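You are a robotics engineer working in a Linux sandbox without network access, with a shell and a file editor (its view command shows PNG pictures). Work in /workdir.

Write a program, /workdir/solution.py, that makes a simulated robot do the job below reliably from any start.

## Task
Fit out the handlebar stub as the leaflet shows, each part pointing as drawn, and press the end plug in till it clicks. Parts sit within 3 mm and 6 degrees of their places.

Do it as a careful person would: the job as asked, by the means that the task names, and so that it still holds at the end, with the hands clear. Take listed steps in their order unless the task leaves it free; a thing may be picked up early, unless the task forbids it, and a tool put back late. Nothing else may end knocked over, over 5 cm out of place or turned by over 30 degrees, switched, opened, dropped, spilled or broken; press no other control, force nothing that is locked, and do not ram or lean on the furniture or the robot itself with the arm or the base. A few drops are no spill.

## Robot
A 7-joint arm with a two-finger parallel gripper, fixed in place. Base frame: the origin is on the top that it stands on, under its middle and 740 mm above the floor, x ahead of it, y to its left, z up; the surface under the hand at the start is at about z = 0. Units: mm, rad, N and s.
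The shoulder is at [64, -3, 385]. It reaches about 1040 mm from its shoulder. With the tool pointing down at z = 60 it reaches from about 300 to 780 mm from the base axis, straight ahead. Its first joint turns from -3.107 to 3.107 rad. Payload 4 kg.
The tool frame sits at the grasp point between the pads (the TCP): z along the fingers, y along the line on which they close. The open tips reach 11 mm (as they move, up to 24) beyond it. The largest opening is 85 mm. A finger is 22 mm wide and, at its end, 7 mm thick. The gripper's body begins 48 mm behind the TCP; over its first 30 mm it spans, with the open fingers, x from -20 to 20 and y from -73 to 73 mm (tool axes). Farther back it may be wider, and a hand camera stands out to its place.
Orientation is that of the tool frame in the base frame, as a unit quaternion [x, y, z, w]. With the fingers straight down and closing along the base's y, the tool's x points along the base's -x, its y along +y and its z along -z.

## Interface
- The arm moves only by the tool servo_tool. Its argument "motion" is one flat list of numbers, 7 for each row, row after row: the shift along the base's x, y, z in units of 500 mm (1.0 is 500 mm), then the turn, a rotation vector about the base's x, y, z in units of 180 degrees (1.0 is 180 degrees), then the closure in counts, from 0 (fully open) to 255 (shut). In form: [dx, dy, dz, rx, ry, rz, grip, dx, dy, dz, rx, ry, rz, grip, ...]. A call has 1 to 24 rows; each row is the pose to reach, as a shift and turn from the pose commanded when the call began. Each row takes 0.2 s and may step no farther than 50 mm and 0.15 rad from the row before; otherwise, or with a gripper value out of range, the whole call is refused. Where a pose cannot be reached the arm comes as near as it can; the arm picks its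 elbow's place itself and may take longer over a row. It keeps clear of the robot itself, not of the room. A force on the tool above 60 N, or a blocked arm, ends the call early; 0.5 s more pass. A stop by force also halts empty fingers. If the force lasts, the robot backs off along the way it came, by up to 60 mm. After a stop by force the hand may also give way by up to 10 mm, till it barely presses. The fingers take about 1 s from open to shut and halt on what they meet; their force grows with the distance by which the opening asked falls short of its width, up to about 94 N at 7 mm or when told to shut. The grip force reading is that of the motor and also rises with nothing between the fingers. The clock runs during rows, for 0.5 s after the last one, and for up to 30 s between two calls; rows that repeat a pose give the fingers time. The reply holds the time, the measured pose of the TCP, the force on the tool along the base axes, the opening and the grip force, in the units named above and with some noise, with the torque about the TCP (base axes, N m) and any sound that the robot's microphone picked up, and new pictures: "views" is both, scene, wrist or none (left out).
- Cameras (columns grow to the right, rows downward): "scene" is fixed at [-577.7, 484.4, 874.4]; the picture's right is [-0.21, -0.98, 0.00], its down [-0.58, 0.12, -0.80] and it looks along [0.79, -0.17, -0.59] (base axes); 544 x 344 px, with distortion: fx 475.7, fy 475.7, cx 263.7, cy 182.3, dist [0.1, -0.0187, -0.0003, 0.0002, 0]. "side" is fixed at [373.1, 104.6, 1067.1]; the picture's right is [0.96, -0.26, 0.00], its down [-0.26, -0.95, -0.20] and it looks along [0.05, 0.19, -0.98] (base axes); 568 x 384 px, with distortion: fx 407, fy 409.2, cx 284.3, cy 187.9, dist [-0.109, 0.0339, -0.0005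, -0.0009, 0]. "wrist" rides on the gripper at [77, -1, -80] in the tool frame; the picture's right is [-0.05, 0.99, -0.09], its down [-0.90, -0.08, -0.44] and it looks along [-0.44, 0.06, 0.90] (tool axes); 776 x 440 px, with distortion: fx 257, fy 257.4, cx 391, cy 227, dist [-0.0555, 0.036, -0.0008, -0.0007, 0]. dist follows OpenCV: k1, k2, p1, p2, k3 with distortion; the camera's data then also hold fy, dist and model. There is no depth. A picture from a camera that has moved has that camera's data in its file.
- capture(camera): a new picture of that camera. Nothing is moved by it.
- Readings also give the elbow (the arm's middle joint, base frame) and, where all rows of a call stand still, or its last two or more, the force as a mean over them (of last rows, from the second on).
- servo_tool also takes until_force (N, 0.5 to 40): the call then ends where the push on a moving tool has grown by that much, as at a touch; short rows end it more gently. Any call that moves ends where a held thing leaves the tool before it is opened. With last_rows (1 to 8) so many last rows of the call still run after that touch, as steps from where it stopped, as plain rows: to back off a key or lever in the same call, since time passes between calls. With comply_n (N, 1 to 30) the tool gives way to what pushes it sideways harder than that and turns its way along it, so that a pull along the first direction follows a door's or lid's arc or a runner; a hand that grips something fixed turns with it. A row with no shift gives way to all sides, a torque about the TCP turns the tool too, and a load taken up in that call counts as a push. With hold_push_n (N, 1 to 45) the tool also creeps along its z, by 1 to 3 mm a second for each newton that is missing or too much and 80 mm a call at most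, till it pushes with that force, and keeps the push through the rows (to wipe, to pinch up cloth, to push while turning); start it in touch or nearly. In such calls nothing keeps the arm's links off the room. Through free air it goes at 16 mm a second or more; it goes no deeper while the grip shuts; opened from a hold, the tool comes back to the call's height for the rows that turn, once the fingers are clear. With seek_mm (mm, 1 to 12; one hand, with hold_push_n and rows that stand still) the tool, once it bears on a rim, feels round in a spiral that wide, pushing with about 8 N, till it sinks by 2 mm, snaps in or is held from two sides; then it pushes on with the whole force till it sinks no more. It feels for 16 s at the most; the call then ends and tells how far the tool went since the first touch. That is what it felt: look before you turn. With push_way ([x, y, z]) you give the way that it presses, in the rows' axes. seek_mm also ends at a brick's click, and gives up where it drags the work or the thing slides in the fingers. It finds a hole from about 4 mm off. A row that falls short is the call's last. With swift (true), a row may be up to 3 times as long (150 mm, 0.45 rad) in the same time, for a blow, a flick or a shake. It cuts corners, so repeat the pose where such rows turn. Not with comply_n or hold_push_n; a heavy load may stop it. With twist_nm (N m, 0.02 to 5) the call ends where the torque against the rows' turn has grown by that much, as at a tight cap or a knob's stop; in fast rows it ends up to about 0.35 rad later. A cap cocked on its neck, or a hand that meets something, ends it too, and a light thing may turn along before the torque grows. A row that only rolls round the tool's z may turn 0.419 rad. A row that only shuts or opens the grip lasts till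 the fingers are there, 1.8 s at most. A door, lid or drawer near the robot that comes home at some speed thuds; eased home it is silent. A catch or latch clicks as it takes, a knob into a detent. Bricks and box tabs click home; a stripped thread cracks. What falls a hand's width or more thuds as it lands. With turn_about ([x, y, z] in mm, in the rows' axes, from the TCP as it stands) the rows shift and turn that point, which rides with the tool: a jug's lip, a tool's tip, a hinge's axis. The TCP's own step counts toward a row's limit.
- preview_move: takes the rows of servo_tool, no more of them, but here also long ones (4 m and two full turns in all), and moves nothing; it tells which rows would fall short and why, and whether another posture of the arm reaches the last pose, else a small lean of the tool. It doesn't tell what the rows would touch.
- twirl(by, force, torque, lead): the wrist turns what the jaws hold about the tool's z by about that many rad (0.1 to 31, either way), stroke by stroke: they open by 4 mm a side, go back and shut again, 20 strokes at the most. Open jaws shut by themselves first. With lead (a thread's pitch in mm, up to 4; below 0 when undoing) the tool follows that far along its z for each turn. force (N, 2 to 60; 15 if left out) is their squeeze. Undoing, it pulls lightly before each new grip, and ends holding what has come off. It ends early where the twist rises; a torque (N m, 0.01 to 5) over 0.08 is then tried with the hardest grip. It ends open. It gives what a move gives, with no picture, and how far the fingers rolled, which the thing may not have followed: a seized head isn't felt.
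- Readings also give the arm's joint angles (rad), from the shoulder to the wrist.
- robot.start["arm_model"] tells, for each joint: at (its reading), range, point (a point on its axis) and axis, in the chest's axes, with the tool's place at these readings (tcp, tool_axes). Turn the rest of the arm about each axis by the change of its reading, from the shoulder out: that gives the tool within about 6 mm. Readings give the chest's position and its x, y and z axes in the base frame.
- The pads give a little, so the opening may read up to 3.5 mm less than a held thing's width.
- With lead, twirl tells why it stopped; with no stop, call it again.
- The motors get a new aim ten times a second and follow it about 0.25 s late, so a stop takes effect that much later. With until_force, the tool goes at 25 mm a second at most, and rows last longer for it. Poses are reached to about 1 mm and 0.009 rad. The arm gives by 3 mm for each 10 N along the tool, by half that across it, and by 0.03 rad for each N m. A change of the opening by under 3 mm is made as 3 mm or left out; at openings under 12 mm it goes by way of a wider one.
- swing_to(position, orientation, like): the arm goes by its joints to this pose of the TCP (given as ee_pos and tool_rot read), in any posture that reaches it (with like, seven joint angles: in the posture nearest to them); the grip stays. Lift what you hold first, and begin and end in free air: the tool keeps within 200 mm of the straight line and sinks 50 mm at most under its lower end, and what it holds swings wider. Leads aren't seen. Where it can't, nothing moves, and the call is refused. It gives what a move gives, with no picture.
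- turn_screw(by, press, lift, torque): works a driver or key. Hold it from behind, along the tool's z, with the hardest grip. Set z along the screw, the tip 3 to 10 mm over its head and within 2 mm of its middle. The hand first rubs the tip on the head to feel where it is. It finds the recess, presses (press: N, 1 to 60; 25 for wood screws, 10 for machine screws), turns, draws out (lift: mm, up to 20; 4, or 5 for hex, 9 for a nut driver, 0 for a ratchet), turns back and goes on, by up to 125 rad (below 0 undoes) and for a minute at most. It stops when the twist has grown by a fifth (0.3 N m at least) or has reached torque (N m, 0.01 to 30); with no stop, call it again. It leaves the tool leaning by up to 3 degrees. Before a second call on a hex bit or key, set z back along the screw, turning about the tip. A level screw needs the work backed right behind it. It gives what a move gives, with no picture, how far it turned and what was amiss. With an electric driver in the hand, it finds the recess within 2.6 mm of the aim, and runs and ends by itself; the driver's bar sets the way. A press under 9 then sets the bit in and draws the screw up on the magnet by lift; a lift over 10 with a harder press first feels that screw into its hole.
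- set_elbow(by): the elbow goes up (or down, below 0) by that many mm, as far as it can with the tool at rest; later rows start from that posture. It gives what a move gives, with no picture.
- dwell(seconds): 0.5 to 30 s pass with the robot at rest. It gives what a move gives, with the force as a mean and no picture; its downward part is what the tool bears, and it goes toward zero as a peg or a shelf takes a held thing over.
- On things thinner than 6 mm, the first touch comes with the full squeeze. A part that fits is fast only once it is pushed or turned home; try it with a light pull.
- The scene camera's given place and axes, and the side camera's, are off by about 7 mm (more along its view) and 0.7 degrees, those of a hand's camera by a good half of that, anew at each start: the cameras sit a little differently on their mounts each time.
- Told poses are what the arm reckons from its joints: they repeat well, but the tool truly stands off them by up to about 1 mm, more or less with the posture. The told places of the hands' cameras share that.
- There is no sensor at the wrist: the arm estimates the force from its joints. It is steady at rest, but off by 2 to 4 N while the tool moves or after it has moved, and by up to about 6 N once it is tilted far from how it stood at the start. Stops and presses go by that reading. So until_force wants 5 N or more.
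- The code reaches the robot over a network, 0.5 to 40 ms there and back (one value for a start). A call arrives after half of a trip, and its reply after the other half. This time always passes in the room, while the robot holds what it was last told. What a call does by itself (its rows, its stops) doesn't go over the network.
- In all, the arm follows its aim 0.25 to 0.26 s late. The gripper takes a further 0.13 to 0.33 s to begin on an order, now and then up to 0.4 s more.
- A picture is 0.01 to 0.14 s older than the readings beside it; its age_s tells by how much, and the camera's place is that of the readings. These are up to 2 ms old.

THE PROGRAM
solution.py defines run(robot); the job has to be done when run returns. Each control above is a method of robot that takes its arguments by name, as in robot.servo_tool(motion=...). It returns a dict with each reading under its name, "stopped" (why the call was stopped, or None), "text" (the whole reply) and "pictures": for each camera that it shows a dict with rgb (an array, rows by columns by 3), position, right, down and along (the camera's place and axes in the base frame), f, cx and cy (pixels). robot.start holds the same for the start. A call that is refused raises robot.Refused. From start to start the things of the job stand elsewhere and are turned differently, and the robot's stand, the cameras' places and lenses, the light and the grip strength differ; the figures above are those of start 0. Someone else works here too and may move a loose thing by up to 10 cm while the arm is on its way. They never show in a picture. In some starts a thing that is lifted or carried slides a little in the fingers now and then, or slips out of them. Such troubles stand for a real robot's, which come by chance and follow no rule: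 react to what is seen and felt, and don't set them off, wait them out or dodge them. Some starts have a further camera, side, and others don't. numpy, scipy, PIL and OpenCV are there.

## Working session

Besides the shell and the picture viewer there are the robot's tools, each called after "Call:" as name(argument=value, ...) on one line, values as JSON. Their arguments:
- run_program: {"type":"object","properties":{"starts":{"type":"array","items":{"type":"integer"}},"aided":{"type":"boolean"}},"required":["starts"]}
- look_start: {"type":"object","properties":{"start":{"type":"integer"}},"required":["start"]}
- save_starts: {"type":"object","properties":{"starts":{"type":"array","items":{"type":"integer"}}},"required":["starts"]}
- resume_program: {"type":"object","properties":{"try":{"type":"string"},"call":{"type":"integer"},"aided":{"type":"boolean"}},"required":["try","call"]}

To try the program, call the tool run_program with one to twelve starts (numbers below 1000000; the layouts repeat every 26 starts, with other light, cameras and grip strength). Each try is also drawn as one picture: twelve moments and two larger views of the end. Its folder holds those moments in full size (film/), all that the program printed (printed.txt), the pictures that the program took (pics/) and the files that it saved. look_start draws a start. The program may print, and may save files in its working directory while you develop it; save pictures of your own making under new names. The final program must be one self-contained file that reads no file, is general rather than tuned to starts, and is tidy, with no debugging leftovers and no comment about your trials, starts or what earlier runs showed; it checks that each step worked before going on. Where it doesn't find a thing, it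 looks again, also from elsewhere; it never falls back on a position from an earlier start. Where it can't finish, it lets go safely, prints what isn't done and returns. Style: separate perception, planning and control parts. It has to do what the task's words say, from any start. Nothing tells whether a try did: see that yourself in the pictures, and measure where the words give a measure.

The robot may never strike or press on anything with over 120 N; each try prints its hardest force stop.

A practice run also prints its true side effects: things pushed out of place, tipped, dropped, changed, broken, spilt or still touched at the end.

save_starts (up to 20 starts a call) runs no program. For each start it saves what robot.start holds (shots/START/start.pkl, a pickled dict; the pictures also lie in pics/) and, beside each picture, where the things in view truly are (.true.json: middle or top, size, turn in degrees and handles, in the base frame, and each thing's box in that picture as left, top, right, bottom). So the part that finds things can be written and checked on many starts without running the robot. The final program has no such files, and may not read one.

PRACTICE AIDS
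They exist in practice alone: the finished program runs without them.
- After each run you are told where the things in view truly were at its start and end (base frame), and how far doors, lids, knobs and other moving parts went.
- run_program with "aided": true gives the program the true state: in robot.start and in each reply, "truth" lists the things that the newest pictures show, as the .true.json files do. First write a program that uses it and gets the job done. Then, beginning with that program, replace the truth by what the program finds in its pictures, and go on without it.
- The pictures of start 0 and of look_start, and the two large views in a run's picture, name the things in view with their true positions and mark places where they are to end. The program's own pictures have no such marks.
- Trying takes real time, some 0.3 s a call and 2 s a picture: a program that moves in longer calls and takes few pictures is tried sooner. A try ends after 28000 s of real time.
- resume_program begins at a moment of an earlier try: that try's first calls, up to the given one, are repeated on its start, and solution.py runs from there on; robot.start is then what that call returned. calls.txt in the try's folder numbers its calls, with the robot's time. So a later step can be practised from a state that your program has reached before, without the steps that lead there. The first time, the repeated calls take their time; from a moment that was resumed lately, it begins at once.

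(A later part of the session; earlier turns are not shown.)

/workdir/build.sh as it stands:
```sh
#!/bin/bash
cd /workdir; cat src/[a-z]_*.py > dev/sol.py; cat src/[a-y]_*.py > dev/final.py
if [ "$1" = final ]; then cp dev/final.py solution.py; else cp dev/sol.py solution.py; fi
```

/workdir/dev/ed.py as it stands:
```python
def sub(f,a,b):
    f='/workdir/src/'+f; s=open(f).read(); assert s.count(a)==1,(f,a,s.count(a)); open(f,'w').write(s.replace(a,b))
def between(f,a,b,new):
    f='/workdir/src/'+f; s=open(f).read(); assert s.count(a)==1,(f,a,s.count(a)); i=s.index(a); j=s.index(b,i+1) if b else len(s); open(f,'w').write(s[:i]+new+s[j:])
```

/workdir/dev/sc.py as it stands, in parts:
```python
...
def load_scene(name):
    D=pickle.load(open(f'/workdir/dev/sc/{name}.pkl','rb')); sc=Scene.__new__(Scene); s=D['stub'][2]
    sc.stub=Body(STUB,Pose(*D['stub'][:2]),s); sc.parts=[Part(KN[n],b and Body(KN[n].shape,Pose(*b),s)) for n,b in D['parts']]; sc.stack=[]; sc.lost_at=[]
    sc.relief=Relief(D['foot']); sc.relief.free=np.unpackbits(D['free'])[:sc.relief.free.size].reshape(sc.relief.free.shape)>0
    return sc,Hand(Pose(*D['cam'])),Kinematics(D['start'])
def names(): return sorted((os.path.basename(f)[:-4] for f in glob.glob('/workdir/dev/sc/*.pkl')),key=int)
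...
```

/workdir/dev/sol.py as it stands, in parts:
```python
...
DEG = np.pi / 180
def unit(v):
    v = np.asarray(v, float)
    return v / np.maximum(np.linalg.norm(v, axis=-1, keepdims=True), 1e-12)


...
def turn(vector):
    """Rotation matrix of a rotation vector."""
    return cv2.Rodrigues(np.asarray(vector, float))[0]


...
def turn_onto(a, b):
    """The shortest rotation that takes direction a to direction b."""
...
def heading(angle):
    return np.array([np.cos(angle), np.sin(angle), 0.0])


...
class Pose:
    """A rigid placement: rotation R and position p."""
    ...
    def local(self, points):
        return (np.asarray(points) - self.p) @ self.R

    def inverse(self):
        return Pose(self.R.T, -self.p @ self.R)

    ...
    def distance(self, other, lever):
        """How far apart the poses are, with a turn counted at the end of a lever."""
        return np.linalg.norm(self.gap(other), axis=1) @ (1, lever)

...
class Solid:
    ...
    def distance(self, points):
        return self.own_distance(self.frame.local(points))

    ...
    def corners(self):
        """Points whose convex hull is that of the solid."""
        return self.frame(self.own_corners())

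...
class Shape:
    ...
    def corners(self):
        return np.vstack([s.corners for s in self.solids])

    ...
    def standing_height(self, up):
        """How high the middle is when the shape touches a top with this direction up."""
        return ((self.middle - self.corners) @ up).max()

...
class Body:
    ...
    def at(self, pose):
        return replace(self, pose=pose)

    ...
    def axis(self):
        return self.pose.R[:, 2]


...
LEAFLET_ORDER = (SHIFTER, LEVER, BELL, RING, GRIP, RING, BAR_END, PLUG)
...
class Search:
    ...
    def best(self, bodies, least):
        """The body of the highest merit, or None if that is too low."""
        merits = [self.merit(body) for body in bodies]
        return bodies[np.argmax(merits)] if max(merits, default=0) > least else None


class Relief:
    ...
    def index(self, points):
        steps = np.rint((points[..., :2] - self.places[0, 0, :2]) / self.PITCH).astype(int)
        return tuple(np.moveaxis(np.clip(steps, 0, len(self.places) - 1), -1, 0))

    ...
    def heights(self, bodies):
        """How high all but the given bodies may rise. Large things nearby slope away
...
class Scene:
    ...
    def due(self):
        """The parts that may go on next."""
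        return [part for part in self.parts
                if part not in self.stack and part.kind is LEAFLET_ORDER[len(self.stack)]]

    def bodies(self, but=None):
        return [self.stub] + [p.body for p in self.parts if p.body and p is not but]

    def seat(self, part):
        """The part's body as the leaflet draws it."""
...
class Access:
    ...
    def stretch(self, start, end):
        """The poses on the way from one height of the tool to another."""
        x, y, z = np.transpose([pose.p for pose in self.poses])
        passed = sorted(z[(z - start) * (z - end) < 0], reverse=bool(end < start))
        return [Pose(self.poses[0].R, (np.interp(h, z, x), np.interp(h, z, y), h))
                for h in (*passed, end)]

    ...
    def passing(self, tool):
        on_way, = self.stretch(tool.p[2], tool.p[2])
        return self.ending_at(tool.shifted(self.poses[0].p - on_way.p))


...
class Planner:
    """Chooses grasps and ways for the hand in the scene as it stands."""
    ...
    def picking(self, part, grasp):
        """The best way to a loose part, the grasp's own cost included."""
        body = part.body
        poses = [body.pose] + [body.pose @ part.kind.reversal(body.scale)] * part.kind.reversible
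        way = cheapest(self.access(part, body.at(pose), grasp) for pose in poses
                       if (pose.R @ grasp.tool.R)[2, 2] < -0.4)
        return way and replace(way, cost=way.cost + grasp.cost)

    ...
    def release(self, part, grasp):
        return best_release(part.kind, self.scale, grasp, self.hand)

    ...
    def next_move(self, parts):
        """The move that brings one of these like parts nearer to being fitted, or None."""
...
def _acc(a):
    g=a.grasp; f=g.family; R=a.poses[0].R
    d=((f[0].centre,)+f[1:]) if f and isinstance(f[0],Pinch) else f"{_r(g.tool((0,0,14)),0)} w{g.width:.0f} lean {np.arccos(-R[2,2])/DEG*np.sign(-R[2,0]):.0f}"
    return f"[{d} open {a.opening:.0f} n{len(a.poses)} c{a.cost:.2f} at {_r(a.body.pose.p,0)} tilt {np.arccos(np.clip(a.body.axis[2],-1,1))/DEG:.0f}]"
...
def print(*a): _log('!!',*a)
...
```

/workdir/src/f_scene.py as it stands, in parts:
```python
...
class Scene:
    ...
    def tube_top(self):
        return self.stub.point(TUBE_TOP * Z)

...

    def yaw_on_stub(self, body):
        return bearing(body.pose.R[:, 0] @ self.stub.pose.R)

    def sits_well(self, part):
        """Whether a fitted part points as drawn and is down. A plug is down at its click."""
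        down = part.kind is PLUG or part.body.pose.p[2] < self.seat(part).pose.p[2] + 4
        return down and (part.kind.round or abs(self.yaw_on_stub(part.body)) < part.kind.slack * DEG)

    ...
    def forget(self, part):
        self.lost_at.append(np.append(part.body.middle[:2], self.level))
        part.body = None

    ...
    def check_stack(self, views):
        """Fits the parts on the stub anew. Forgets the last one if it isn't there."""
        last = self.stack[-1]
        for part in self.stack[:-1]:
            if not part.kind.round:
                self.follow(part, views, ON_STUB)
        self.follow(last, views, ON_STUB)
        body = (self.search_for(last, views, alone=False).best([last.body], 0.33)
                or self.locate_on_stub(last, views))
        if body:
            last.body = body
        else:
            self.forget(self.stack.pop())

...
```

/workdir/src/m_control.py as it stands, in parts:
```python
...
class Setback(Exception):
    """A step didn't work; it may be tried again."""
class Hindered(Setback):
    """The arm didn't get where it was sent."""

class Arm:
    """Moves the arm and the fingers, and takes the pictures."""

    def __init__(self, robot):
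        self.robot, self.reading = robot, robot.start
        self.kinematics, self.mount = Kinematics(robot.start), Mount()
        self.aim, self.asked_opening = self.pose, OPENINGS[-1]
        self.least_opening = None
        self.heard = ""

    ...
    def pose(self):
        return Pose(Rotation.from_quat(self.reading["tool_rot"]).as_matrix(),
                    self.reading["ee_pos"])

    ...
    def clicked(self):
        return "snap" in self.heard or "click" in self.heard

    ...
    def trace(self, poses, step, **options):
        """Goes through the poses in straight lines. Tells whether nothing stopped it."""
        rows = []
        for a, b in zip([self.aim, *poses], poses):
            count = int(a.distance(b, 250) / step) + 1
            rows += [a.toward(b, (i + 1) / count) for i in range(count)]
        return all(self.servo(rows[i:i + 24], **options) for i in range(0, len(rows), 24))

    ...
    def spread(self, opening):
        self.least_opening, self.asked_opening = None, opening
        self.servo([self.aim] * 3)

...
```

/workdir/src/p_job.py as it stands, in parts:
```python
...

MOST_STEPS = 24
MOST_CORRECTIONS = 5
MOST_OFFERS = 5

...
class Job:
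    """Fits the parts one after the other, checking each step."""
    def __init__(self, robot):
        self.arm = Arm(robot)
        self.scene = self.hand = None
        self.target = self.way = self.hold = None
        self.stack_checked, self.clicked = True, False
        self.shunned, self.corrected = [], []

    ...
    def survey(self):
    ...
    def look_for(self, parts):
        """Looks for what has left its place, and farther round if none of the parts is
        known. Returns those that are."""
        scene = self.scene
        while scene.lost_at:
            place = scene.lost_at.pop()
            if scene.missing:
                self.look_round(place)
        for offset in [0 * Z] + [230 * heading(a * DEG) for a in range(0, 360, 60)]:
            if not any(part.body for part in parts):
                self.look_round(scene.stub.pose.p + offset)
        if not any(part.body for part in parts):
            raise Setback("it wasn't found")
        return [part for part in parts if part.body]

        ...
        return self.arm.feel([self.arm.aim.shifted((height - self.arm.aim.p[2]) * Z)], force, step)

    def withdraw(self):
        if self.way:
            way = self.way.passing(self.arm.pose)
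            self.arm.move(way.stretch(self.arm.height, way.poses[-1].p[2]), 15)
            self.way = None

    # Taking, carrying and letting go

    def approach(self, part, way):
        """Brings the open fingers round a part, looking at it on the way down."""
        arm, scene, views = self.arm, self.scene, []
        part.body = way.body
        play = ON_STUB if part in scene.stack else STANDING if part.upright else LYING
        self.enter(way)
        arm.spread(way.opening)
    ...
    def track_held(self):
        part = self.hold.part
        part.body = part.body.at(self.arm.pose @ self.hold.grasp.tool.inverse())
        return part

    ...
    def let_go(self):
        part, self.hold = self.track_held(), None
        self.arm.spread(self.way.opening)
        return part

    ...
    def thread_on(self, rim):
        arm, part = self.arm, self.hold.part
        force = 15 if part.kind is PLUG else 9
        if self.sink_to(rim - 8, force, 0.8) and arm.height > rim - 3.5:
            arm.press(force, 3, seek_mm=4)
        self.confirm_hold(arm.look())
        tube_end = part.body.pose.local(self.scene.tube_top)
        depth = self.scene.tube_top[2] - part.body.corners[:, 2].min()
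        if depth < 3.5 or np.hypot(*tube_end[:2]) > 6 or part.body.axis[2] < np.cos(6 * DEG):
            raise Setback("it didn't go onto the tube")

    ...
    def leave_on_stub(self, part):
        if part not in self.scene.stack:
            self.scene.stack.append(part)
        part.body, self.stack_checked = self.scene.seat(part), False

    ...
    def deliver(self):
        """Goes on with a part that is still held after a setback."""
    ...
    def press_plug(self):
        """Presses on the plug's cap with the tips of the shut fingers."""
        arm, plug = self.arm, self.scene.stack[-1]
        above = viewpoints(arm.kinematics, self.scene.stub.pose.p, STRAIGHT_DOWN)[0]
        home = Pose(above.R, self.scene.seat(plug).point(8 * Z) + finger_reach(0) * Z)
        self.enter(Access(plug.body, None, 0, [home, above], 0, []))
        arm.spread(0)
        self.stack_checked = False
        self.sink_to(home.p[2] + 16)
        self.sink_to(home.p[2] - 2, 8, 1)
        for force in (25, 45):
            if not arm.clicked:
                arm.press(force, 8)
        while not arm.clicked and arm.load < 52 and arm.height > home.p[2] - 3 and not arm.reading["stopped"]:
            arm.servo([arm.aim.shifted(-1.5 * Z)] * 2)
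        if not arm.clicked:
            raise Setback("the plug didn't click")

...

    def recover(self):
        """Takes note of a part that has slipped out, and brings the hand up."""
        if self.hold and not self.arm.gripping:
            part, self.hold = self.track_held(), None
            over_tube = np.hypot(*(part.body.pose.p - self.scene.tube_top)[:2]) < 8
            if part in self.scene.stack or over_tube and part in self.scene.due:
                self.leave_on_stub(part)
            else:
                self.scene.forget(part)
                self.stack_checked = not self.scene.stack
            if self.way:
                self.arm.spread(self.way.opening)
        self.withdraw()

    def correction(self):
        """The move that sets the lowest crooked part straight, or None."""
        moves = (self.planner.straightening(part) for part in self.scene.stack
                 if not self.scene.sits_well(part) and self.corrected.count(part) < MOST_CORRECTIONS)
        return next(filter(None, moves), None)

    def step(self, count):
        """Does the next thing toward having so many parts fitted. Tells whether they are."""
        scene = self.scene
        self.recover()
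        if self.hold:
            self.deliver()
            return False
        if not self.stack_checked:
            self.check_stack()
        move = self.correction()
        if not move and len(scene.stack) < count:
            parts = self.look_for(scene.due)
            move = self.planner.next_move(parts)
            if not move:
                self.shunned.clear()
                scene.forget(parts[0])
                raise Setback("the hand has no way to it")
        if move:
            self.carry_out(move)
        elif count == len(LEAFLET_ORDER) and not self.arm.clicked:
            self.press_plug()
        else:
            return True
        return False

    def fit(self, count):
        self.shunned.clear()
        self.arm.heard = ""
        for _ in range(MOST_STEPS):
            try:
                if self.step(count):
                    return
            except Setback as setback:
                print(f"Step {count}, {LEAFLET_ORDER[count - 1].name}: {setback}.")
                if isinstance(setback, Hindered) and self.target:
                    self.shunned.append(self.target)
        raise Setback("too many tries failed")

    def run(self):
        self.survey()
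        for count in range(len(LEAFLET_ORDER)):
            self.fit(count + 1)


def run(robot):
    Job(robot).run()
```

```bash
cd /workdir/dev && cat > e2.py <<'E'
from ed import *
sub('m_control.py','''class Arm:
''','''class Impasse(Setback):
    """A setback that a further try seldom mends."""


class Arm:
''')
sub('f_scene.py','.best([last.body], 0.33)','.best([last.body], 0.25)')
sub('p_job.py','MOST_STEPS = 24\n','MOST_STEPS = 24\nMOST_IMPASSES = 3\n')
sub('p_job.py','''        self.stack_checked, self.clicked = True, False
''','''        self.stack_checked, self.impasses = True, 0
''')
sub('p_job.py','''        for offset in [0 * Z] + [230 * heading(a * DEG) for a in range(0, 360, 60)]:
''','''        for offset in [0 * Z] + [230 * heading(a * DEG) for a in range(20 * self.impasses, 360, 60)]:
''')
sub('p_job.py','''raise Setback("it wasn't found")''','''raise Impasse("it wasn't found")''')
sub('p_job.py','''raise Setback("the hand has no way to it")''','''raise Impasse("the hand has no way to it")''')
sub('p_job.py','''raise Setback("the plug didn't click")''','''raise Impasse("the plug didn't click")''')
between('p_job.py','    def withdraw(self','    # Taking, carrying','''    def withdraw(self):
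        if self.way:
            way = self.way.passing(self.arm.pose)
            top = way.poses[-1].p[2]
            self.arm.trace(way.stretch(self.arm.height, top), 15)
            if self.arm.height < top - 15:
                raise Hindered("the hand didn't come clear")
            self.way = None

''')
between('p_job.py','    def recover(self','    def correction(self','''    def recover(self):
        """Takes note of a part that has slipped out, and brings the hand up. A part that
        won't come off the tube is left on it."""
        arm, scene = self.arm, self.scene
        if self.hold and not arm.gripping:
            part, self.hold = self.track_held(), None
            if part in scene.stack or part in scene.due and scene.off_tube(part.body) < 8:
                self.leave_on_stub(part)
            else:
                scene.forget(part)
                self.stack_checked = not scene.stack
            if self.way:
                arm.spread(self.way.opening)
        try:
            self.withdraw()
        except Hindered:
            if self.hold and scene.on_tube(self.track_held().body):
                self.leave_on_stub(self.let_go())
            raise

''')
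between('p_job.py','        tube_end = part.body.pose.local','''            raise Setback("it didn't go onto''','''        if not self.scene.on_tube(part.body) or part.body.axis[2] < np.cos(6 * DEG):
''')
sub('f_scene.py','''    def yaw_on_stub(self''','''    def off_tube(self, body):
        """How far the tube's end is from the line of a part's bore."""
        return np.hypot(*body.pose.local(self.tube_top)[:2])

    def on_tube(self, body):
        return self.off_tube(body) < 6 and body.corners[:, 2].min() < self.tube_top[2] - 3.5

    def yaw_on_stub(self''')
between('p_job.py','    def fit(self',None,'''    def fit(self, count):
        self.shunned, self.impasses, self.arm.heard = [], 0, ""
        for _ in range(MOST_STEPS):
            try:
                if self.step(count):
                    return
            except Setback as setback:
                print(f"Step {count}, {LEAFLET_ORDER[count - 1].name}: {setback}.")
                if isinstance(setback, Hindered) and self.target:
                    self.shunned.append(self.target)
                self.impasses += isinstance(setback, Impasse)
                if self.impasses == MOST_IMPASSES:
                    break
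        raise Setback("too many tries failed")

    def stand_down(self):
        """Puts down what is still held and brings the hand clear."""
        for _ in range(MOST_OFFERS):
            try:
                self.recover()
                if self.hold:
                    self.hold.offers = 0
                    self.deliver()
            except Setback as setback:
                print(f"Letting go: {setback}.")

    def run(self):
        done = 0
        try:
            self.survey()
            while done < len(LEAFLET_ORDER):
                self.fit(done + 1)
                done += 1
        except Setback as setback:
            print(f"Stopped: {setback}.")
            self.stand_down()
        faults = [f"the {part.kind.name} doesn't seem to sit as drawn"
                  for part in (self.scene.stack[:done] if done else []) if not self.scene.sits_well(part)]
        faults += [f"the {kind.name} isn't fitted" for kind in LEAFLET_ORDER[done:]]
        print(f"Not done: {'; '.join(faults)}." if faults else "All parts are fitted and the plug has clicked.")


def run(robot):
    Job(robot).run()
''')
E
python e2.py && cd .. && ./build.sh && python -c "import solution"
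```

```text
(no output)
```

Call:
run_program(starts=[0,1,3,5,6,7], aided=true)

```text
start 0: the program ran to its end; ended at 1372 s after 568 calls; force stops 1, the hardest at 60 N; side effects: none; picture: runs/017_start0/film.png
truly, at the start (base frame, mm): gear shifter middle [436.0, 219.0, 7.0], turned 64.0 degrees; brake lever middle [479.0, 441.0, 50.0], turned -68.0 degrees; brass bell middle [288.0, 412.0, 19.0], turned -139.0 degrees; lock ring middle [657.0, 321.0, 5.0], turned -64.0 degrees; rubber grip middle [143.0, 333.0, 45.0], turned 31.0 degrees; lock ring middle [538.0, 163.0, 5.0], turned 38.0 degrees; blue bar end middle [617.0, 238.0, 11.0], turned 12.0 degrees; end plug middle [382.0, 394.0, 11.0], turned -112.0 degrees; brass thumb nut middle [83.0, 282.0, 110.0], turned 6.0 degrees; clamping flange middle [83.0, 282.0, 97.0], turned 6.0 degrees; felt wheel middle [83.0, 282.0, 83.0], turned 6.0 degrees; worn wheel middle [83.0, 282.0, 65.0], turned 6.0 degrees; arbor shaft middle [83.0, 282.0, 62.0], turned 6.0 degrees
truly, at the end (base frame, mm): gear shifter middle [344.0, 318.0, 28.0], turned 6.0 degrees; brake lever middle [391.0, 322.0, 84.0], turned 6.0 degrees; brass bell middle [372.0, 308.0, 68.0], turned 6.0 degrees; lock ring middle [371.0, 320.0, 66.0], turned 122.0 degrees; rubber grip middle [371.0, 320.0, 116.0], turned 21.0 degrees; lock ring middle [371.0, 320.0, 166.0], turned -98.0 degrees; blue bar end middle [414.0, 325.0, 182.0], turned 6.0 degrees; end plug middle [371.0, 320.0, 193.0], turned -138.0 degrees; brass thumb nut middle [83.0, 282.0, 110.0], turned 6.0 degrees; clamping flange middle [83.0, 282.0, 97.0], turned 6.0 degrees; felt wheel middle [83.0, 282.0, 83.0], turned 6.0 degrees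; worn wheel middle [83.0, 282.0, 65.0], turned 6.0 degrees; handlebar leaflet middle [461.0, 635.0, 136.0], turned 5.0 degrees

start 1: the program ran to its end; ended at 1853 s after 786 calls; force stops 0; side effects: none; picture: runs/017_start1/film.png
truly, at the start (base frame, mm): gear shifter middle [663.0, 272.0, 1.0], turned -134.0 degrees; brake lever middle [784.0, 69.0, 48.0], turned 149.0 degrees; brass bell middle [806.0, 301.0, 14.0], turned -118.0 degrees; lock ring middle [891.0, 297.0, -1.0], turned 90.0 degrees; rubber grip middle [366.0, 122.0, 43.0], turned -175.0 degrees; lock ring middle [453.0, 122.0, -1.0], turned 29.0 degrees; blue bar end middle [636.0, 105.0, 6.0], turned 135.0 degrees; end plug middle [591.0, 349.0, 5.0], turned -20.0 degrees; brass thumb nut middle [256.0, 223.0, 107.0], turned 1.0 degrees; clamping flange middle [256.0, 223.0, 93.0], turned 1.0 degrees; felt wheel middle [256.0, 223.0, 80.0], turned 1.0 degrees; worn wheel middle [256.0, 223.0, 61.0], turned 1.0 degrees; arbor shaft middle [256.0, 223.0, 58.0], turned 1.0 degrees
truly, at the end (base frame, mm): gear shifter middle [517.0, 240.0, 24.0], turned 1.0 degrees; brake lever middle [567.0, 241.0, 85.0], turned 1.0 degrees; brass bell middle [546.0, 228.0, 68.0], turned 2.0 degrees; lock ring middle [546.0, 241.0, 174.0], turned 106.0 degrees; rubber grip middle [546.0, 241.0, 120.0], turned -163.0 degrees; lock ring middle [546.0, 241.0, 65.0], turned -161.0 degrees; blue bar end middle [654.0, 1.0, 8.0], turned -65.0 degrees; end plug middle [591.0, 349.0, 5.0], turned -20.0 degrees

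start 3: the program did not end by itself; ended at 795 s after 315 calls; force stops 0; side effects: none; picture: runs/017_start3/film.png
truly, at the start (base frame, mm): gear shifter middle [772.0, 362.0, 2.0], turned -46.0 degrees; brake lever middle [410.0, 378.0, 51.0], turned -71.0 degrees; brass bell middle [584.0, 287.0, 16.0], turned 109.0 degrees; lock ring middle [408.0, 149.0, 0.0], turned -72.0 degrees; rubber grip middle [323.0, 273.0, 46.0], turned -124.0 degrees; lock ring middle [545.0, 207.0, 0.0], turned 40.0 degrees; blue bar end middle [623.0, 56.0, 7.0], turned 157.0 degrees; end plug middle [467.0, 348.0, 7.0], turned 11.0 degrees
truly, at the end (base frame, mm): gear shifter middle [423.0, 264.0, 26.0], turned 0.0 degrees; brake lever middle [477.0, 264.0, 90.0], turned 2.0 degrees; brass bell middle [454.0, 250.0, 72.0], turned 2.0 degrees; lock ring middle [408.0, 149.0, 0.0], turned -72.0 degrees; rubber grip middle [368.0, 201.0, 11.0], turned 6.0 degrees; lock ring middle [453.0, 264.0, 70.0], turned -169.0 degrees; blue bar end middle [623.0, 56.0, 7.0], turned 157.0 degrees; end plug middle [467.0, 348.0, 7.0], turned 11.0 degrees; brass thumb nut middle [164.0, 243.0, 108.0], turned 2.0 degrees; clamping flange middle [164.0, 243.0, 95.0], turned 2.0 degrees; felt wheel middle [164.0, 243.0, 81.0], turned 2.0 degrees; worn wheel middle [164.0, 243.0, 62.0], turned 2.0 degrees; arbor shaft middle [164.0, 243.0, 59.0], turned 2.0 degrees; new wheel middle [58.0, 245.0, 4.0], turned -43.0 degrees

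start 5: the program ran to its end; ended at 1107 s after 459 calls; force stops 0; side effects: none; picture: runs/017_start5/film.png
truly, at the start (base frame, mm): gear shifter middle [704.0, 291.0, 2.0], turned 104.0 degrees; brake lever middle [350.0, 326.0, 49.0], turned -14.0 degrees; brass bell middle [618.0, 208.0, 15.0], turned 166.0 degrees; lock ring middle [486.0, 313.0, 0.0], turned -165.0 degrees; rubber grip middle [175.0, 218.0, 44.0], turned -99.0 degrees; lock ring middle [566.0, 267.0, 0.0], turned 56.0 degrees; blue bar end middle [326.0, 68.0, 7.0], turned 14.0 degrees; end plug middle [509.0, 363.0, 7.0], turned -23.0 degrees; brass thumb nut middle [55.0, 263.0, 100.0], turned -2.0 degrees; clamping flange middle [55.0, 263.0, 88.0], turned -2.0 degrees; felt wheel middle [55.0, 263.0, 75.0], turned -2.0 degrees
truly, at the end (base frame, mm): gear shifter middle [317.0, 262.0, 25.0], turned -2.0 degrees; brake lever middle [369.0, 260.0, 86.0], turned -2.0 degrees; brass bell middle [784.0, 220.0, 15.0], turned -153.0 degrees; lock ring middle [486.0, 313.0, 0.0], turned -165.0 degrees; rubber grip middle [175.0, 218.0, 44.0], turned -99.0 degrees; lock ring middle [566.0, 267.0, 0.0], turned 56.0 degrees; blue bar end middle [326.0, 68.0, 7.0], turned 14.0 degrees; end plug middle [509.0, 363.0, 7.0], turned -23.0 degrees

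start 6: the program did not end by itself; ended at 620 s after 254 calls; force stops 0; side effects: none; picture: runs/017_start6/film.png
truly, at the start (base frame, mm): gear shifter middle [532.0, 50.0, 1.0], turned 152.0 degrees; brake lever middle [584.0, 221.0, 49.0], turned 125.0 degrees; brass bell middle [705.0, 276.0, 14.0], turned 172.0 degrees; lock ring middle [409.0, 306.0, -1.0], turned 77.0 degrees; rubber grip middle [427.0, 55.0, 44.0], turned -7.0 degrees; lock ring middle [708.0, 29.0, -1.0], turned -52.0 degrees; blue bar end middle [863.0, 153.0, 6.0], turned 51.0 degrees; end plug middle [376.0, 241.0, 6.0], turned 113.0 degrees
truly, at the end (base frame, mm): gear shifter middle [434.0, 192.0, 24.0], turned -6.0 degrees; brake lever middle [486.0, 186.0, 88.0], turned -7.0 degrees; brass bell middle [462.0, 175.0, 70.0], turned -8.0 degrees; lock ring middle [409.0, 306.0, -1.0], turned 77.0 degrees; rubber grip middle [457.0, 209.0, 254.0], turned 106.0 degrees; lock ring middle [463.0, 189.0, 68.0], turned -56.0 degrees; blue bar end middle [863.0, 153.0, 6.0], turned 51.0 degrees; end plug middle [376.0, 241.0, 6.0], turned 113.0 degrees; brass thumb nut middle [174.0, 209.0, 111.0], turned -6.0 degrees; clamping flange middle [174.0, 209.0, 97.0], turned -6.0 degrees; felt wheel middle [174.0, 209.0, 83.0], turned -6.0 degrees; worn wheel middle [174.0, 209.0, 64.0], turned -6.0 degrees; arbor shaft middle [174.0, 209.0, 61.0], turned -6.0 degrees

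start 7: the program ran to its end; ended at 1007 s after 409 calls; force stops 0; side effects: none; picture: runs/017_start7/film.png
truly, at the start (base frame, mm): gear shifter middle [101.0, -415.0, 2.0], turned 57.0 degrees; brake lever middle [398.0, -314.0, 49.0], turned -99.0 degrees; brass bell middle [120.0, -337.0, 15.0], turned -96.0 degrees; lock ring middle [367.0, -481.0, 0.0], turned 93.0 degrees; rubber grip middle [167.0, -220.0, 44.0], turned 162.0 degrees; lock ring middle [93.0, -519.0, 0.0], turned -139.0 degrees; blue bar end middle [375.0, -93.0, 7.0], turned 77.0 degrees; end plug middle [333.0, -299.0, 7.0], turned -70.0 degrees
truly, at the end (base frame, mm): gear shifter middle [273.0, -261.0, 25.0], turned -84.0 degrees; brake lever middle [279.0, -311.0, 86.0], turned -83.0 degrees; brass bell middle [263.0, -292.0, 69.0], turned -83.0 degrees; lock ring middle [276.0, -290.0, 66.0], turned 25.0 degrees; rubber grip middle [276.0, -290.0, 121.0], turned -84.0 degrees; lock ring middle [276.0, -290.0, 175.0], turned -58.0 degrees; blue bar end middle [281.0, -337.0, 192.0], turned -84.0 degrees; end plug middle [276.0, -290.0, 204.0], turned 147.0 degrees; brass thumb nut middle [231.0, -4.0, 99.0], turned -83.0 degrees; clamping flange middle [231.0, -4.0, 87.0], turned -83.0 degrees; felt wheel middle [231.0, -4.0, 74.0], turned -83.0 degrees; worn wheel middle [231.0, -4.0, 57.0], turned -83.0 degrees; arbor shaft middle [231.0, -4.0, 54.0], turned -83.0 degrees; handlebar leaflet middle [599.0, -382.0, 122.0], turned -83.0 degrees
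```

```bash
cd /workdir/dev; python sm.py 017_start0 017_start1 017_start5 017_start7; ls ../runs/017_start3 ../runs/017_start6; cat ../runs/017_start3/printed.txt | tail; tail -3 ../runs/017_start3/calls.txt | cut -c1-300;  tail -3 ../runs/017_start6/calls.txt | cut -c1-300; free -m
```

```text
017_start0 shifter:25, thud, !slipped out of, none, forget-shifter, shifter>0, thud, !slipped out of, forget-shifter, shifter>tip, thud, !slipped out of, forget-shifter, shifter:25, lever:-10, bell>-5, bell:40, ring:45, !slid in the, grip:0, !slid in the, ring:0, !slipped out of, forget-ring, ring:0, end:0, plug:5, !slid in the, !isn't in the, plug:0, snap, !!! All parts are | shifter 0.2/0.5(0.2)/0.55 lever 0.2/-0.5(-0.8)/0.52 bell 0.1/-0.2(-0.5)/0.47 ring 0.1/-0.0/0.54 grip 0.1/0.0/0.67 end 1.0/-0.3(-0.5)/0.59 plug 1.4/14.3/0.76
017_start1 shifter>0, !slid in the, shifter:25, lever:-10, bell:-35, ring:45, !slid in the, grip:0, ring>35, ring:0, end:0, thud, !slipped out of, forget-end, end:0, !the fingers didn't get, end:10, forget-end, !things aren't where they, end:15, !the fingers didn't get, end:0, !things aren't where they, end:0, !the fingers didn't get, end:0, !things aren't where they, end:10, !the fingers didn't get, end:0, forget-end, !things aren't where they, end:0, !the fingers didn't get, end:0, forget-end, !things aren't where they, end:0, forget-end, !things aren't where they, end:0, forget-end, !things aren't where they, end:0, forget-end, !things aren't where they, end:0, forget-end, !things aren't where they, end:0, !the fingers didn't get, end:0, forget-end, !things aren't where they, end:10, !the fingers didn't get, end:-10, forget-end, !things aren't where they, end:-5, !the fingers didn't get, end:0, forget-end, !things aren't where they, end:10, !the fingers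 didn't get, end:0, forget-end, !things aren't where they, end:-5 | shifter -0.1/-0.1(0.6)/0.62 lever 0.1/-0.5(0.2)/0.68 bell 0.1/0.3(-0.0)/0.62 ring 0.4/-0.0/0.36 grip 0.1/-0.0/0.78
017_start5 shifter:25, thud, !slipped out of, forget-shifter, shifter>0, shifter>0, shifter>0, shifter>0, shifter>0, !slipped out of, forget-shifter, shifter:25, !slid in the, !slid in the, seek, !stuck on the, seek, !stuck on the, seek, !stuck on the, shifter:25, lever:-20, bell:45, !slid in the, forget-bell, bell:45, forget-bell, !things aren't where they, bell:30, thud, !slipped out of, forget-bell, NOPLAN, forget-bell, !the hand has no, NOPLAN, forget-bell, !the hand has no, NOPLAN, forget-bell, !the hand has no, !too many tries failed., !the bell isn't fitted; | shifter 0.0/0.5(-0.2)/0.56 lever -0.1/0.2(-0.4)/0.60
017_start7 shifter>0, shifter:45, lever:-10, bell>5, bell:45, ring:45, grip:5, !slid in the, ring:0, end:0, plug:20, !slid in the, snap, !!! All parts are | shifter 0.0/0.2(0.5)/0.45 lever 0.1/-0.3(-0.9)/0.51 bell 0.1/-0.1(-0.7)/0.59 ring 0.1/-0.0/0.49 grip 0.0/0.0/0.73 end 0.8/-0.3(0.1)/0.63 plug 0.4/14.3/0.67
../runs/017_start3:
calls.txt
film
film.png
pics
printed.txt
solution.py

../runs/017_start6:
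calls.txt
film
film.png
pics
printed.txt
solution.py
310 791.6 s swing_to
311 794.5 s swing_to
312 795.2 s servo_tool
252 616.0 s swing_to
253 619.0 s swing_to
254 619.7 s servo_tool
               total        used        free      shared  buff/cache   available
Mem:            3984         352        3506          13         351        3631
Swap:              0           0           0
```

```bash
cd /workdir && sed -n '95,428p' src/a_geometry.py
```

```text
    def distance(self, other, lever):
        """How far apart the poses are, with a turn counted at the end of a lever."""
        return np.linalg.norm(self.gap(other), axis=1) @ (1, lever)

    def toward(self, other, share):
        shift, spin = self.gap(other)
        return Pose(turn(spin * share) @ self.R, self.p + shift * share)


def slab_span(start, step, low, high):
    """Range of t in which start + t * step lies between low and high."""
    step = np.where(np.abs(step) < 1e-9, 1e-9, step)
    a, b = (low - start) / step, (high - start) / step
    return np.minimum(a, b), np.maximum(a, b)


def ball_span(start, step, radius):
    """Range of t in which start + t * step lies within radius of the origin."""
    a = np.maximum((step * step).sum(-1), 1e-12)
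    middle = -(start * step).sum(-1) / a
    square = middle ** 2 - ((start * start).sum(-1) - radius ** 2) / a
    half = np.sqrt(np.maximum(square, 0))
    return middle - half, middle + half


def ball_round(points):
    centre = (points.min(0) + points.max(0)) / 2
    return centre, np.linalg.norm(points - centre, axis=1).max()


def passes_near(points, eye, centre, radius):
    """Whether the line from the eye through each point comes so near to the centre."""
    rays, aim = points - eye, centre - eye
    return (rays @ aim) ** 2 > (aim @ aim - radius ** 2) * np.einsum("ij,ij->i", rays, rays)


def line_samples(a, b, pitch):
    """Points along a line, each with the line's direction."""
    a, b = np.asarray(a, float), np.asarray(b, float)
    count = max(1, round(np.linalg.norm(b - a) / pitch))
    shares = (np.arange(count)[:, None] + 0.5) / count
    return np.hstack([a + shares * (b - a), np.tile(unit(b - a), (count, 1))])


def circle_samples(radius, height, pitch):
    """Points of a circle round z, each with the circle's direction there."""
    angles = np.linspace(0, 2 * np.pi, max(8, round(2 * np.pi * radius / pitch)), False)
    c, s, zero = np.cos(angles), np.sin(angles), 0 * angles
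    return np.stack([radius * c, radius * s, zero + height, -s, c, zero], 1)


def corner_distance(excess):
    """Signed distance from a solid, given the excess over each of its bounds."""
    outside = np.sqrt(sum(np.maximum(e, 0) ** 2 for e in excess))
    return outside + np.minimum(np.maximum.reduce(excess), 0)


class Solid:
    """A simple solid. The kinds below work in the solid's own frame."""

    frame = Pose()

    def distance(self, points):
        return self.own_distance(self.frame.local(points))

    def hides(self, points, eye, swell):
        """Whether the solid, swollen by so much, lies between each point and the eye."""
        centre, radius = self.ball
        hidden = passes_near(points, eye, centre, radius + 2 * abs(swell))
        if hidden.any():
            start = self.frame.local(points[hidden])
            spans = self.own_spans(start, self.frame.local(eye) - start, swell)
            hidden[hidden] = np.any([np.maximum(a, 0) < np.minimum(b, 1) for a, b in spans], 0)
        return hidden

    def edges(self, eye, pitch):
        """Points and directions of the edges and the outline, seen from the eye."""
        samples = np.vstack(self.own_edges(self.frame.local(eye), pitch))
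        return self.frame(samples[:, :3]), samples[:, 3:] @ self.frame.R.T

    def waists(self, up):
        """The centres, directions and widths at which it can be pinched from above."""
        return []

    def face_spots(self, middle, up):
        """The middle of a flat face and, on a tall one, a spot near its upper edge."""
        rise = ((self.corners - middle) @ up).max() - 3
        return [middle] + [middle + rise * up] * bool(rise > 8)

    @cached_property
    def corners(self):
        """Points whose convex hull is that of the solid."""
        return self.frame(self.own_corners())

    @cached_property
    def ball(self):
        return ball_round(self.corners)


class Box(Solid):
    def __init__(self, colour, xs, ys, zs, frame=Pose()):
        bounds = np.array([xs, ys, zs], float)
        self.colour = colour
        self.half = np.abs(bounds[:, 1] - bounds[:, 0]) / 2
        self.frame = frame @ Pose(p=bounds.mean(1))

    def own_corners(self):
        return lattice(*[(-h, h) for h in self.half]).reshape(-1, 3)

    def own_distance(self, q):
        return corner_distance([np.abs(q[..., i]) - self.half[i] for i in range(3)])

    def own_spans(self, start, step, swell):
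        a, b = slab_span(start, step, -self.half - swell, self.half + swell)
        return [(a.max(-1), b.min(-1))]

    def own_edges(self, eye, pitch):
        return [self.wire_frame(pitch)]

    def waists(self, up):
        return [(centre, across, 2 * half) for across, half in zip(self.frame.R.T, self.half)
                for centre in self.face_spots(self.frame.p, up)]

    @lru_cache(256)
    def wire_frame(self, pitch):
        c = self.own_corners()
        return np.vstack([line_samples(c[i], c[i | bit], pitch)
                          for i in range(8) for bit in (1, 2, 4) if not i & bit])


class Rod(Solid):
    """A cylinder from a to b, hollow if it has a bore. Rims are its sharp ends."""

    def __init__(self, colour, a, b, radius, bore=0.0, rims=(0, 1)):
        along = np.subtract(b, a, dtype=float)
        self.colour, self.radius, self.bore, self.rims = colour, radius, bore, rims
        self.length = np.linalg.norm(along)
        self.frame = Pose(turn_onto(Z, unit(along)), a)

    def own_corners(self):
        return np.vstack([circle_samples(self.radius, z, self.radius * np.pi / 12)
                          for z in (0, self.length)])[:, :3]

    def own_distance(self, q):
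        r = np.hypot(q[..., 0], q[..., 1])
        across = np.maximum(r - self.radius, self.bore - r) if self.bore else r - self.radius
        return corner_distance([across, np.abs(q[..., 2] - self.length / 2) - self.length / 2])

    def own_spans(self, start, step, swell):
        a, b = slab_span(start[:, 2], step[:, 2], -swell, self.length + swell)
        c, d = ball_span(start[:, :2], step[:, :2], self.radius + swell)
        a, b = np.maximum(a, c), np.minimum(b, d)
        if not self.bore:
            return [(a, b)]
        c, d = ball_span(start[:, :2], step[:, :2], self.bore - swell)
        return [(a, np.minimum(b, c)), (np.maximum(a, d), b)]

    def own_edges(self, eye, pitch):
        found = [circle_samples(r, end * self.length, pitch)
                 for end in self.rims for r in (self.radius, self.bore) if r]
        spread = np.arccos(self.radius / max(np.hypot(eye[0], eye[1]), self.radius))
        for side in (-spread, spread):
            foot = self.radius * heading(bearing(eye) + side)
            found.append(line_samples(foot, foot + self.length * Z, pitch))
        return found

    def waists(self, up):
        middle, axis = self.frame(self.length / 2 * Z), self.frame.R[:, 2]
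        sides = [(middle, unit(np.cross(axis, up)), 2 * self.radius)] * bool(abs(axis @ up) < 0.98)
        return sides + [(centre, axis, self.length) for centre in self.face_spots(middle, up)]


class Dome(Solid):
    """Half of a ball that caps a rod at a, stretched so that it ends at b."""

    def __init__(self, colour, a, b, radius):
        along = np.subtract(b, a, dtype=float)
        self.colour, self.radius = colour, radius
        self.axes = np.array([radius, radius, np.linalg.norm(along)])
        self.frame = Pose(turn_onto(Z, unit(along)), a)

    def own_corners(self):
        return np.vstack([circle_samples(np.cos(a), np.sin(a), np.pi / 12)
                          for a in np.linspace(0, 1.5, 7)])[:, :3] * self.axes

    def own_distance(self, q):
        round_side = (np.linalg.norm(q / self.axes, axis=-1) - 1) * self.axes.min()
        return np.maximum(round_side, -q[..., 2])

    def own_spans(self, start, step, swell):
        a, b = slab_span(start[:, 2], step[:, 2], -swell, self.axes[2] + swell)
        c, d = ball_span(start / self.axes, step / self.axes, 1 + swell / self.radius)
        return [(np.maximum(a, c), np.minimum(b, d))]

    def own_edges(self, eye, pitch):
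        eye = eye / self.axes
        near = min(1 / np.linalg.norm(eye), 0.99)
        limb = circle_samples(np.sqrt(1 - near ** 2), near, pitch / self.radius)
        limb = (limb.reshape(-1, 3) @ turn_onto(Z, unit(eye)).T * self.axes).reshape(-1, 6)
        return [limb[limb[:, 2] > 0]]


class Shape:
    """A union of solids, with the outlines of any marks printed on it."""

    def __init__(self, *solids, marks=()):
        self.solids, self.marks = solids, marks

    def distance(self, points):
        return np.minimum.reduce([s.distance(points) for s in self.solids])

    def hides(self, points, eye, swell):
        return np.any([s.hides(points, eye, swell) for s in self.solids], 0)

    def edges(self, eye, pitch):
        """The edges that the shape itself leaves in sight of the eye."""
        found = [s.edges(eye, pitch) for s in self.solids]
        for mark in self.marks:
            found += [np.hsplit(line_samples(a, b, pitch), 2)
                      for a, b in zip(mark, mark[1:] + mark[:1])]
        points, directions = (np.vstack(column) for column in zip(*found))
        seen = ~self.hides(points, eye, -0.25)
        return points[seen], directions[seen]

    @cached_property
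    def corners(self):
        return np.vstack([s.corners for s in self.solids])

    def grid(self, pitch, margin):
        low, high = self.corners.min(0) - margin, self.corners.max(0) + margin
        counts = np.ceil((high - low) / pitch).astype(int) + 1
        return lattice(*map(np.linspace, low, high, counts))

    @cached_property
    def distance_table(self):
        points = self.grid(np.prod(np.ptp(self.corners, axis=0) + 60) ** (1 / 3) / 50, 30)
        return points[0, 0, 0], points[-1, -1, -1], np.float32(self.distance(points))

    def gap(self, points):
        """The distance of the nearest of many points, as far as it is under 30 mm."""
        low, high, table = self.distance_table
        points = points[np.all((points > low) & (points < high), 1)]
        index = (points - low) / (high - low) * (np.array(table.shape) - 1)
        return ndimage.map_coordinates(table, index.T, order=1).min(initial=30)

    @cached_property
    def filling(self):
        """Evenly spread points inside."""
        points = self.grid(1.5, -0.75)
        return points[self.distance(points) < 0]

    @cached_property
    def middle(self):
        return self.filling.mean(0)

    def standing_height(self, up):
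        """How high the middle is when the shape touches a top with this direction up."""
        return ((self.middle - self.corners) @ up).max()

    @lru_cache(4096)
    def settled(self, *up):
        """The direction that points up once the shape has toppled from this one."""
        arms = self.skin(2).mean(0) - self.corners
        for step in np.geomspace(0.04, 0.002, 400):
            up = unit(up - step * unit(arms[np.argmax(arms @ up)]))
        return up

    def normals(self, points):
        return unit(np.stack([self.distance(points + 0.05 * e) - self.distance(points - 0.05 * e)
                              for e in (X, Y, Z)], 1))

    @lru_cache(256)
    def skin(self, pitch):
        """Points on the surface, about a pitch apart."""
        points = self.grid(pitch, pitch / 4)
        depth = self.distance(points)
        shell = (depth > -0.3 * pitch) & (depth < 0.7 * pitch)
        return points[shell] - depth[shell, None] * self.normals(points[shell])

    @cached_property
    def paint(self):
        """For each colour, points and normals of the surface that has it."""
        points = np.random.default_rng(0).permutation(self.skin(3.5))
        nearest = np.argmin([s.distance(points) for s in self.solids], 0)
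        colours = np.array([self.solids[i].colour for i in nearest], object)
        for mark in np.float32(self.marks):
            colours[[abs(z - mark[0, 2]) < 1 and cv2.pointPolygonTest(mark[:, :2].copy(), (x, y), False) > 0
                     for x, y, z in points]] = "white"
        return {c: (points[colours == c], self.normals(points[colours == c]))
                for c in sorted(set(colours))}


@dataclass(frozen=True, eq=False)
class Body:
    """A shape at a place and in a size."""

    shape: Shape
    pose: Pose
    scale: float = 1.0

    def at(self, pose):
        return replace(self, pose=pose)

    def point(self, own):
        return self.pose(np.asarray(own) * self.scale)

    def own(self, points):
        return self.pose.local(points) / self.scale

    def distance(self, points):
        return self.shape.distance(self.own(points)) * self.scale

    def hides(self, points, eye):
        return self.shape.hides(self.own(points), self.own(eye), 0.8)

    def distance_moved(self, other):
        return np.linalg.norm(self.corners - other.corners, axis=1).max()

    @cached_property
    def skin(self):
        return self.point(self.shape.skin(4 if np.ptp(self.shape.corners) < 300 else 12))

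    @property
    def middle(self):
        return self.point(self.shape.middle)

    @property
    def corners(self):
        return self.point(self.shape.corners)

    @property
    def axis(self):
        return self.pose.R[:, 2]
```

```bash
cd /workdir/dev && cat sc.py t11.py; tail -c 600 ../runs/017_start6/printed.txt
```

```text
"""cached scenes"""
from d import *
import os
def save_scene(name,sc,start,cam):
    os.makedirs('/workdir/dev/sc',exist_ok=True)
    pickle.dump(dict(stub=(sc.stub.pose.R,sc.stub.pose.p,sc.stub.scale),parts=[(p.kind.name,p.body and (p.body.pose.R,p.body.pose.p)) for p in sc.parts],free=np.packbits(sc.relief.free),foot=sc.relief.places[90,90],start={k:v for k,v in start.items() if k!='pictures'},cam=(cam.R,cam.p)),open(f'/workdir/dev/sc/{name}.pkl','wb'))
def load_scene(name):
    D=pickle.load(open(f'/workdir/dev/sc/{name}.pkl','rb')); sc=Scene.__new__(Scene); s=D['stub'][2]
    sc.stub=Body(STUB,Pose(*D['stub'][:2]),s); sc.parts=[Part(KN[n],b and Body(KN[n].shape,Pose(*b),s)) for n,b in D['parts']]; sc.stack=[]; sc.lost_at=[]
    sc.relief=Relief(D['foot']); sc.relief.free=np.unpackbits(D['free'])[:sc.relief.free.size].reshape(sc.relief.free.shape)>0
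    return sc,Hand(Pose(*D['cam'])),Kinematics(D['start'])
def names(): return sorted((os.path.basename(f)[:-4] for f in glob.glob('/workdir/dev/sc/*.pkl')),key=int)
if __name__=='__main__':
    if len(sys.argv)==1:
        for s in SS:
            L,V,c=load(s); sc=Scene(find_stub(V[7:8],c),V); save_scene(s,sc,L[0],toolpose(L[1]).inverse()@V[0].pose)
    for s in sys.argv[1:]:
        import rp
        rec=record(s); m=Mount(); A,V=survey_views(rec,m); st=rp.full(rec[0][2])
        c=spot_stub_feet([View(p,Mount()) for p in st['pictures'].values()])[0]
        sc=Scene(find_stub(A,c),V); save_scene(s,sc,st,V[0].hand.pose.inverse()@V[0].pose)
from sc import *
from sol import _acc
for s in sys.argv[1:] or names():
    sc,hand,kin=load_scene(s); out=[]; T=time.time()
    for kind in LEAFLET_ORDER:
        part=sc.due[0]
        for k in range(5):
            P=Planner(sc,hand,kin); mv=P.next_move([p for p in sc.due if p.body])
            if mv is None: out.append(f'NO PLAN {kind.name} {len(P.mounting_grasps(part))}'); break
            if os.environ.get('V'): print(mv.part.kind.name,_acc(mv.picking),_acc(mv.placing))
            if not mv.to_stub: mv.part.body=mv.placing.body; out.append('shift '+mv.part.kind.name.split()[-1])
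            else:
                part=mv.part; sl=round(mv.placing.body.pose.p[2]-sc.seat(part).pose.p[2]); out.append(f"{kind.name.split()[-1]}:{mv.picking.grasp.family[1]}"+(f'/s{sl}' if sl and kind is not PLUG else '')); break
        else: out.append('LOOP')
        part.body=sc.seat(part); sc.stack.append(part)
    print(s,sc.stub.pose.p.round()[:2],round(bearing(sc.stub.pose.R[:,0])/DEG),', '.join(out),round(time.time()-T),flush=True)
```

```bash
cd /workdir/dev && cat > t20.py <<'E'
"""t20.py kind n : planner on randomly fallen parts"""
from sc import *
from sol import _acc
import resource,faulthandler
kind=globals()[sys.argv[1]]; n=int(sys.argv[2]); res=[]
for t in (map(int,sys.argv[3:]) if sys.argv[3:] else range(n)):
    faulthandler.dump_traceback_later(400,exit=True)
    rng=np.random.default_rng(t); s=names()[t%12]; sc,hand,kin=load_scene(s)
    for k in LEAFLET_ORDER[:LEAFLET_ORDER.index(kind)]:
        p=sc.due[0]; p.body=sc.seat(p); sc.stack.append(p)
    part=sc.due[0]; P=Planner(sc,hand,kin); ups=[Z,*kind.fallen]; up=unit(np.array(ups[rng.integers(len(ups))],float)); p0=part.body.middle
    while True:
        R=turn(Z*rng.uniform(0,7))@turn_onto(up,Z); c=p0+(sc.stub.pose.p-p0)*rng.uniform(0,1)**2+rng.normal(0,70,3); c[2]=sc.level+0.3+kind.shape.standing_height(R[2])*sc.stub.scale
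        b=part.body.at(Pose(R,c-R@kind.shape.middle*sc.stub.scale))
        if np.isinf(P.heights[sc.relief.index(b.skin)]).all() and all(o.distance(b.skin).min()>0 for o in sc.bodies(part)): break
    part.body=b; out=[]; T=time.time(); tm=0
    for k in range(6):
        t0=time.time(); P=Planner(sc,hand,kin); mv=P.next_move([part]); tm=max(tm,time.time()-t0)
        if mv is None: out.append('NOPLAN'); break
        if os.environ.get('V'): print(mv.part.kind.name,_acc(mv.picking),_acc(mv.placing))
        if mv.to_stub: break
        r=P.release(mv.part,mv.picking.grasp); mv.part.body=mv.placing.body.at(mv.placing.body.pose@r.held.inverse()@r.lying)
        out.append(('' if mv.part is part else mv.part.kind.name[-4:])+f'{np.arccos(r.held.R[2,2])/DEG:.0f}>{np.arccos(min(r.lying.R[2,2],1))/DEG:.0f}')
    else: out.append('LOOP')
    print(f"{t}:s{s} {up.round(1).tolist()} r{np.hypot(*(c-kin.shoulder)[:2]):.0f} {' '.join(out)} {tm:.0f}s",end=' | ',flush=True)
print('MB',resource.getrusage(0).ru_maxrss//1000)
E
timeout 550 python t20.py GRIP 8
```

```text
0:s0 [1.0, 0.0, 0.0] r283 0>0 2s | 1:s1 [0.0, 0.0, 1.0] r397  0s | 2:s3 [1.0, 0.0, 0.0] r430 0>0 2s | 3:s4 [1.0, 0.0, 0.0] r680 0>0 2s | 4:s5 [1.0, 0.0, 0.0] r354 0>0 1s | 5:s7 [1.0, 0.0, 0.0] r229 0>0 2s | 6:s9 [0.0, 0.0, 1.0] r464  0s | 7:s12 [1.0, 0.0, 0.0] r522 5>0 4s | MB 414
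```

```bash
cd /workdir/runs && tail -12 017_start6/calls.txt | tr '\n' ';'; echo; tail -22 017_start3/calls.txt | tr '\n' ';'; ls -la --time-style=full-iso 017_start6/pics | tail -3; ls -la --time-style=full-iso 017_start*/calls.txt; dmesg 2>/dev/null | tail -5; cat /sys/fs/cgroup/memory.max /sys/fs/cgroup/memory.events 2>/dev/null; du -sh /workdir/runs; df -h /workdir | tail -1
```

```text
243 595.8 s swing_to;244 599.2 s swing_to;245 599.9 s servo_tool;246 602.9 s swing_to;247 605.9 s swing_to;248 606.6 s servo_tool;249 609.5 s swing_to;250 612.3 s swing_to;251 613.0 s servo_tool;252 616.0 s swing_to;253 619.0 s swing_to;254 619.7 s servo_tool;
291 745.6 s swing_to;292 748.3 s swing_to;293 749.0 s servo_tool;294 751.7 s swing_to;295 754.3 s swing_to;296 756.9 s swing_to;297 757.6 s servo_tool;298 761.1 s servo_tool;299 764.6 s swing_to;300 768.0 s swing_to;301 771.4 s swing_to;302 774.9 s swing_to;303 775.6 s servo_tool;304 778.6 s swing_to;305 781.5 s swing_to;306 782.2 s servo_tool;307 785.1 s swing_to;308 787.9 s swing_to;309 788.6 s servo_tool;310 791.6 s swing_to;311 794.5 s swing_to;312 795.2 s servo_tool;-rw-r--r-- 1 agent agent 418031 1970-01-01 00:00:00.000000000 +0000 295_wrist.png
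-rw-r--r-- 1 agent agent    271 1970-01-01 00:00:00.000000000 +0000 299_wrist.json
-rw-r--r-- 1 agent agent 386412 1970-01-01 00:00:00.000000000 +0000 299_wrist.png
-rw-r--r-- 1 agent agent 12667 1970-01-01 00:00:00.000000000 +0000 017_start0/calls.txt
-rw-r--r-- 1 agent agent 17692 1970-01-01 00:00:00.000000000 +0000 017_start1/calls.txt
-rw-r--r-- 1 agent agent  6821 1970-01-01 00:00:00.000000000 +0000 017_start3/calls.txt
-rw-r--r-- 1 agent agent 10143 1970-01-01 00:00:00.000000000 +0000 017_start5/calls.txt
-rw-r--r-- 1 agent agent  5502 1970-01-01 00:00:00.000000000 +0000 017_start6/calls.txt
-rw-r--r-- 1 agent agent  9006 1970-01-01 00:00:00.000000000 +0000 017_start7/calls.txt
4.0G	/workdir/runs
/dev/vda        252G  5.5G   76G   7% /
```

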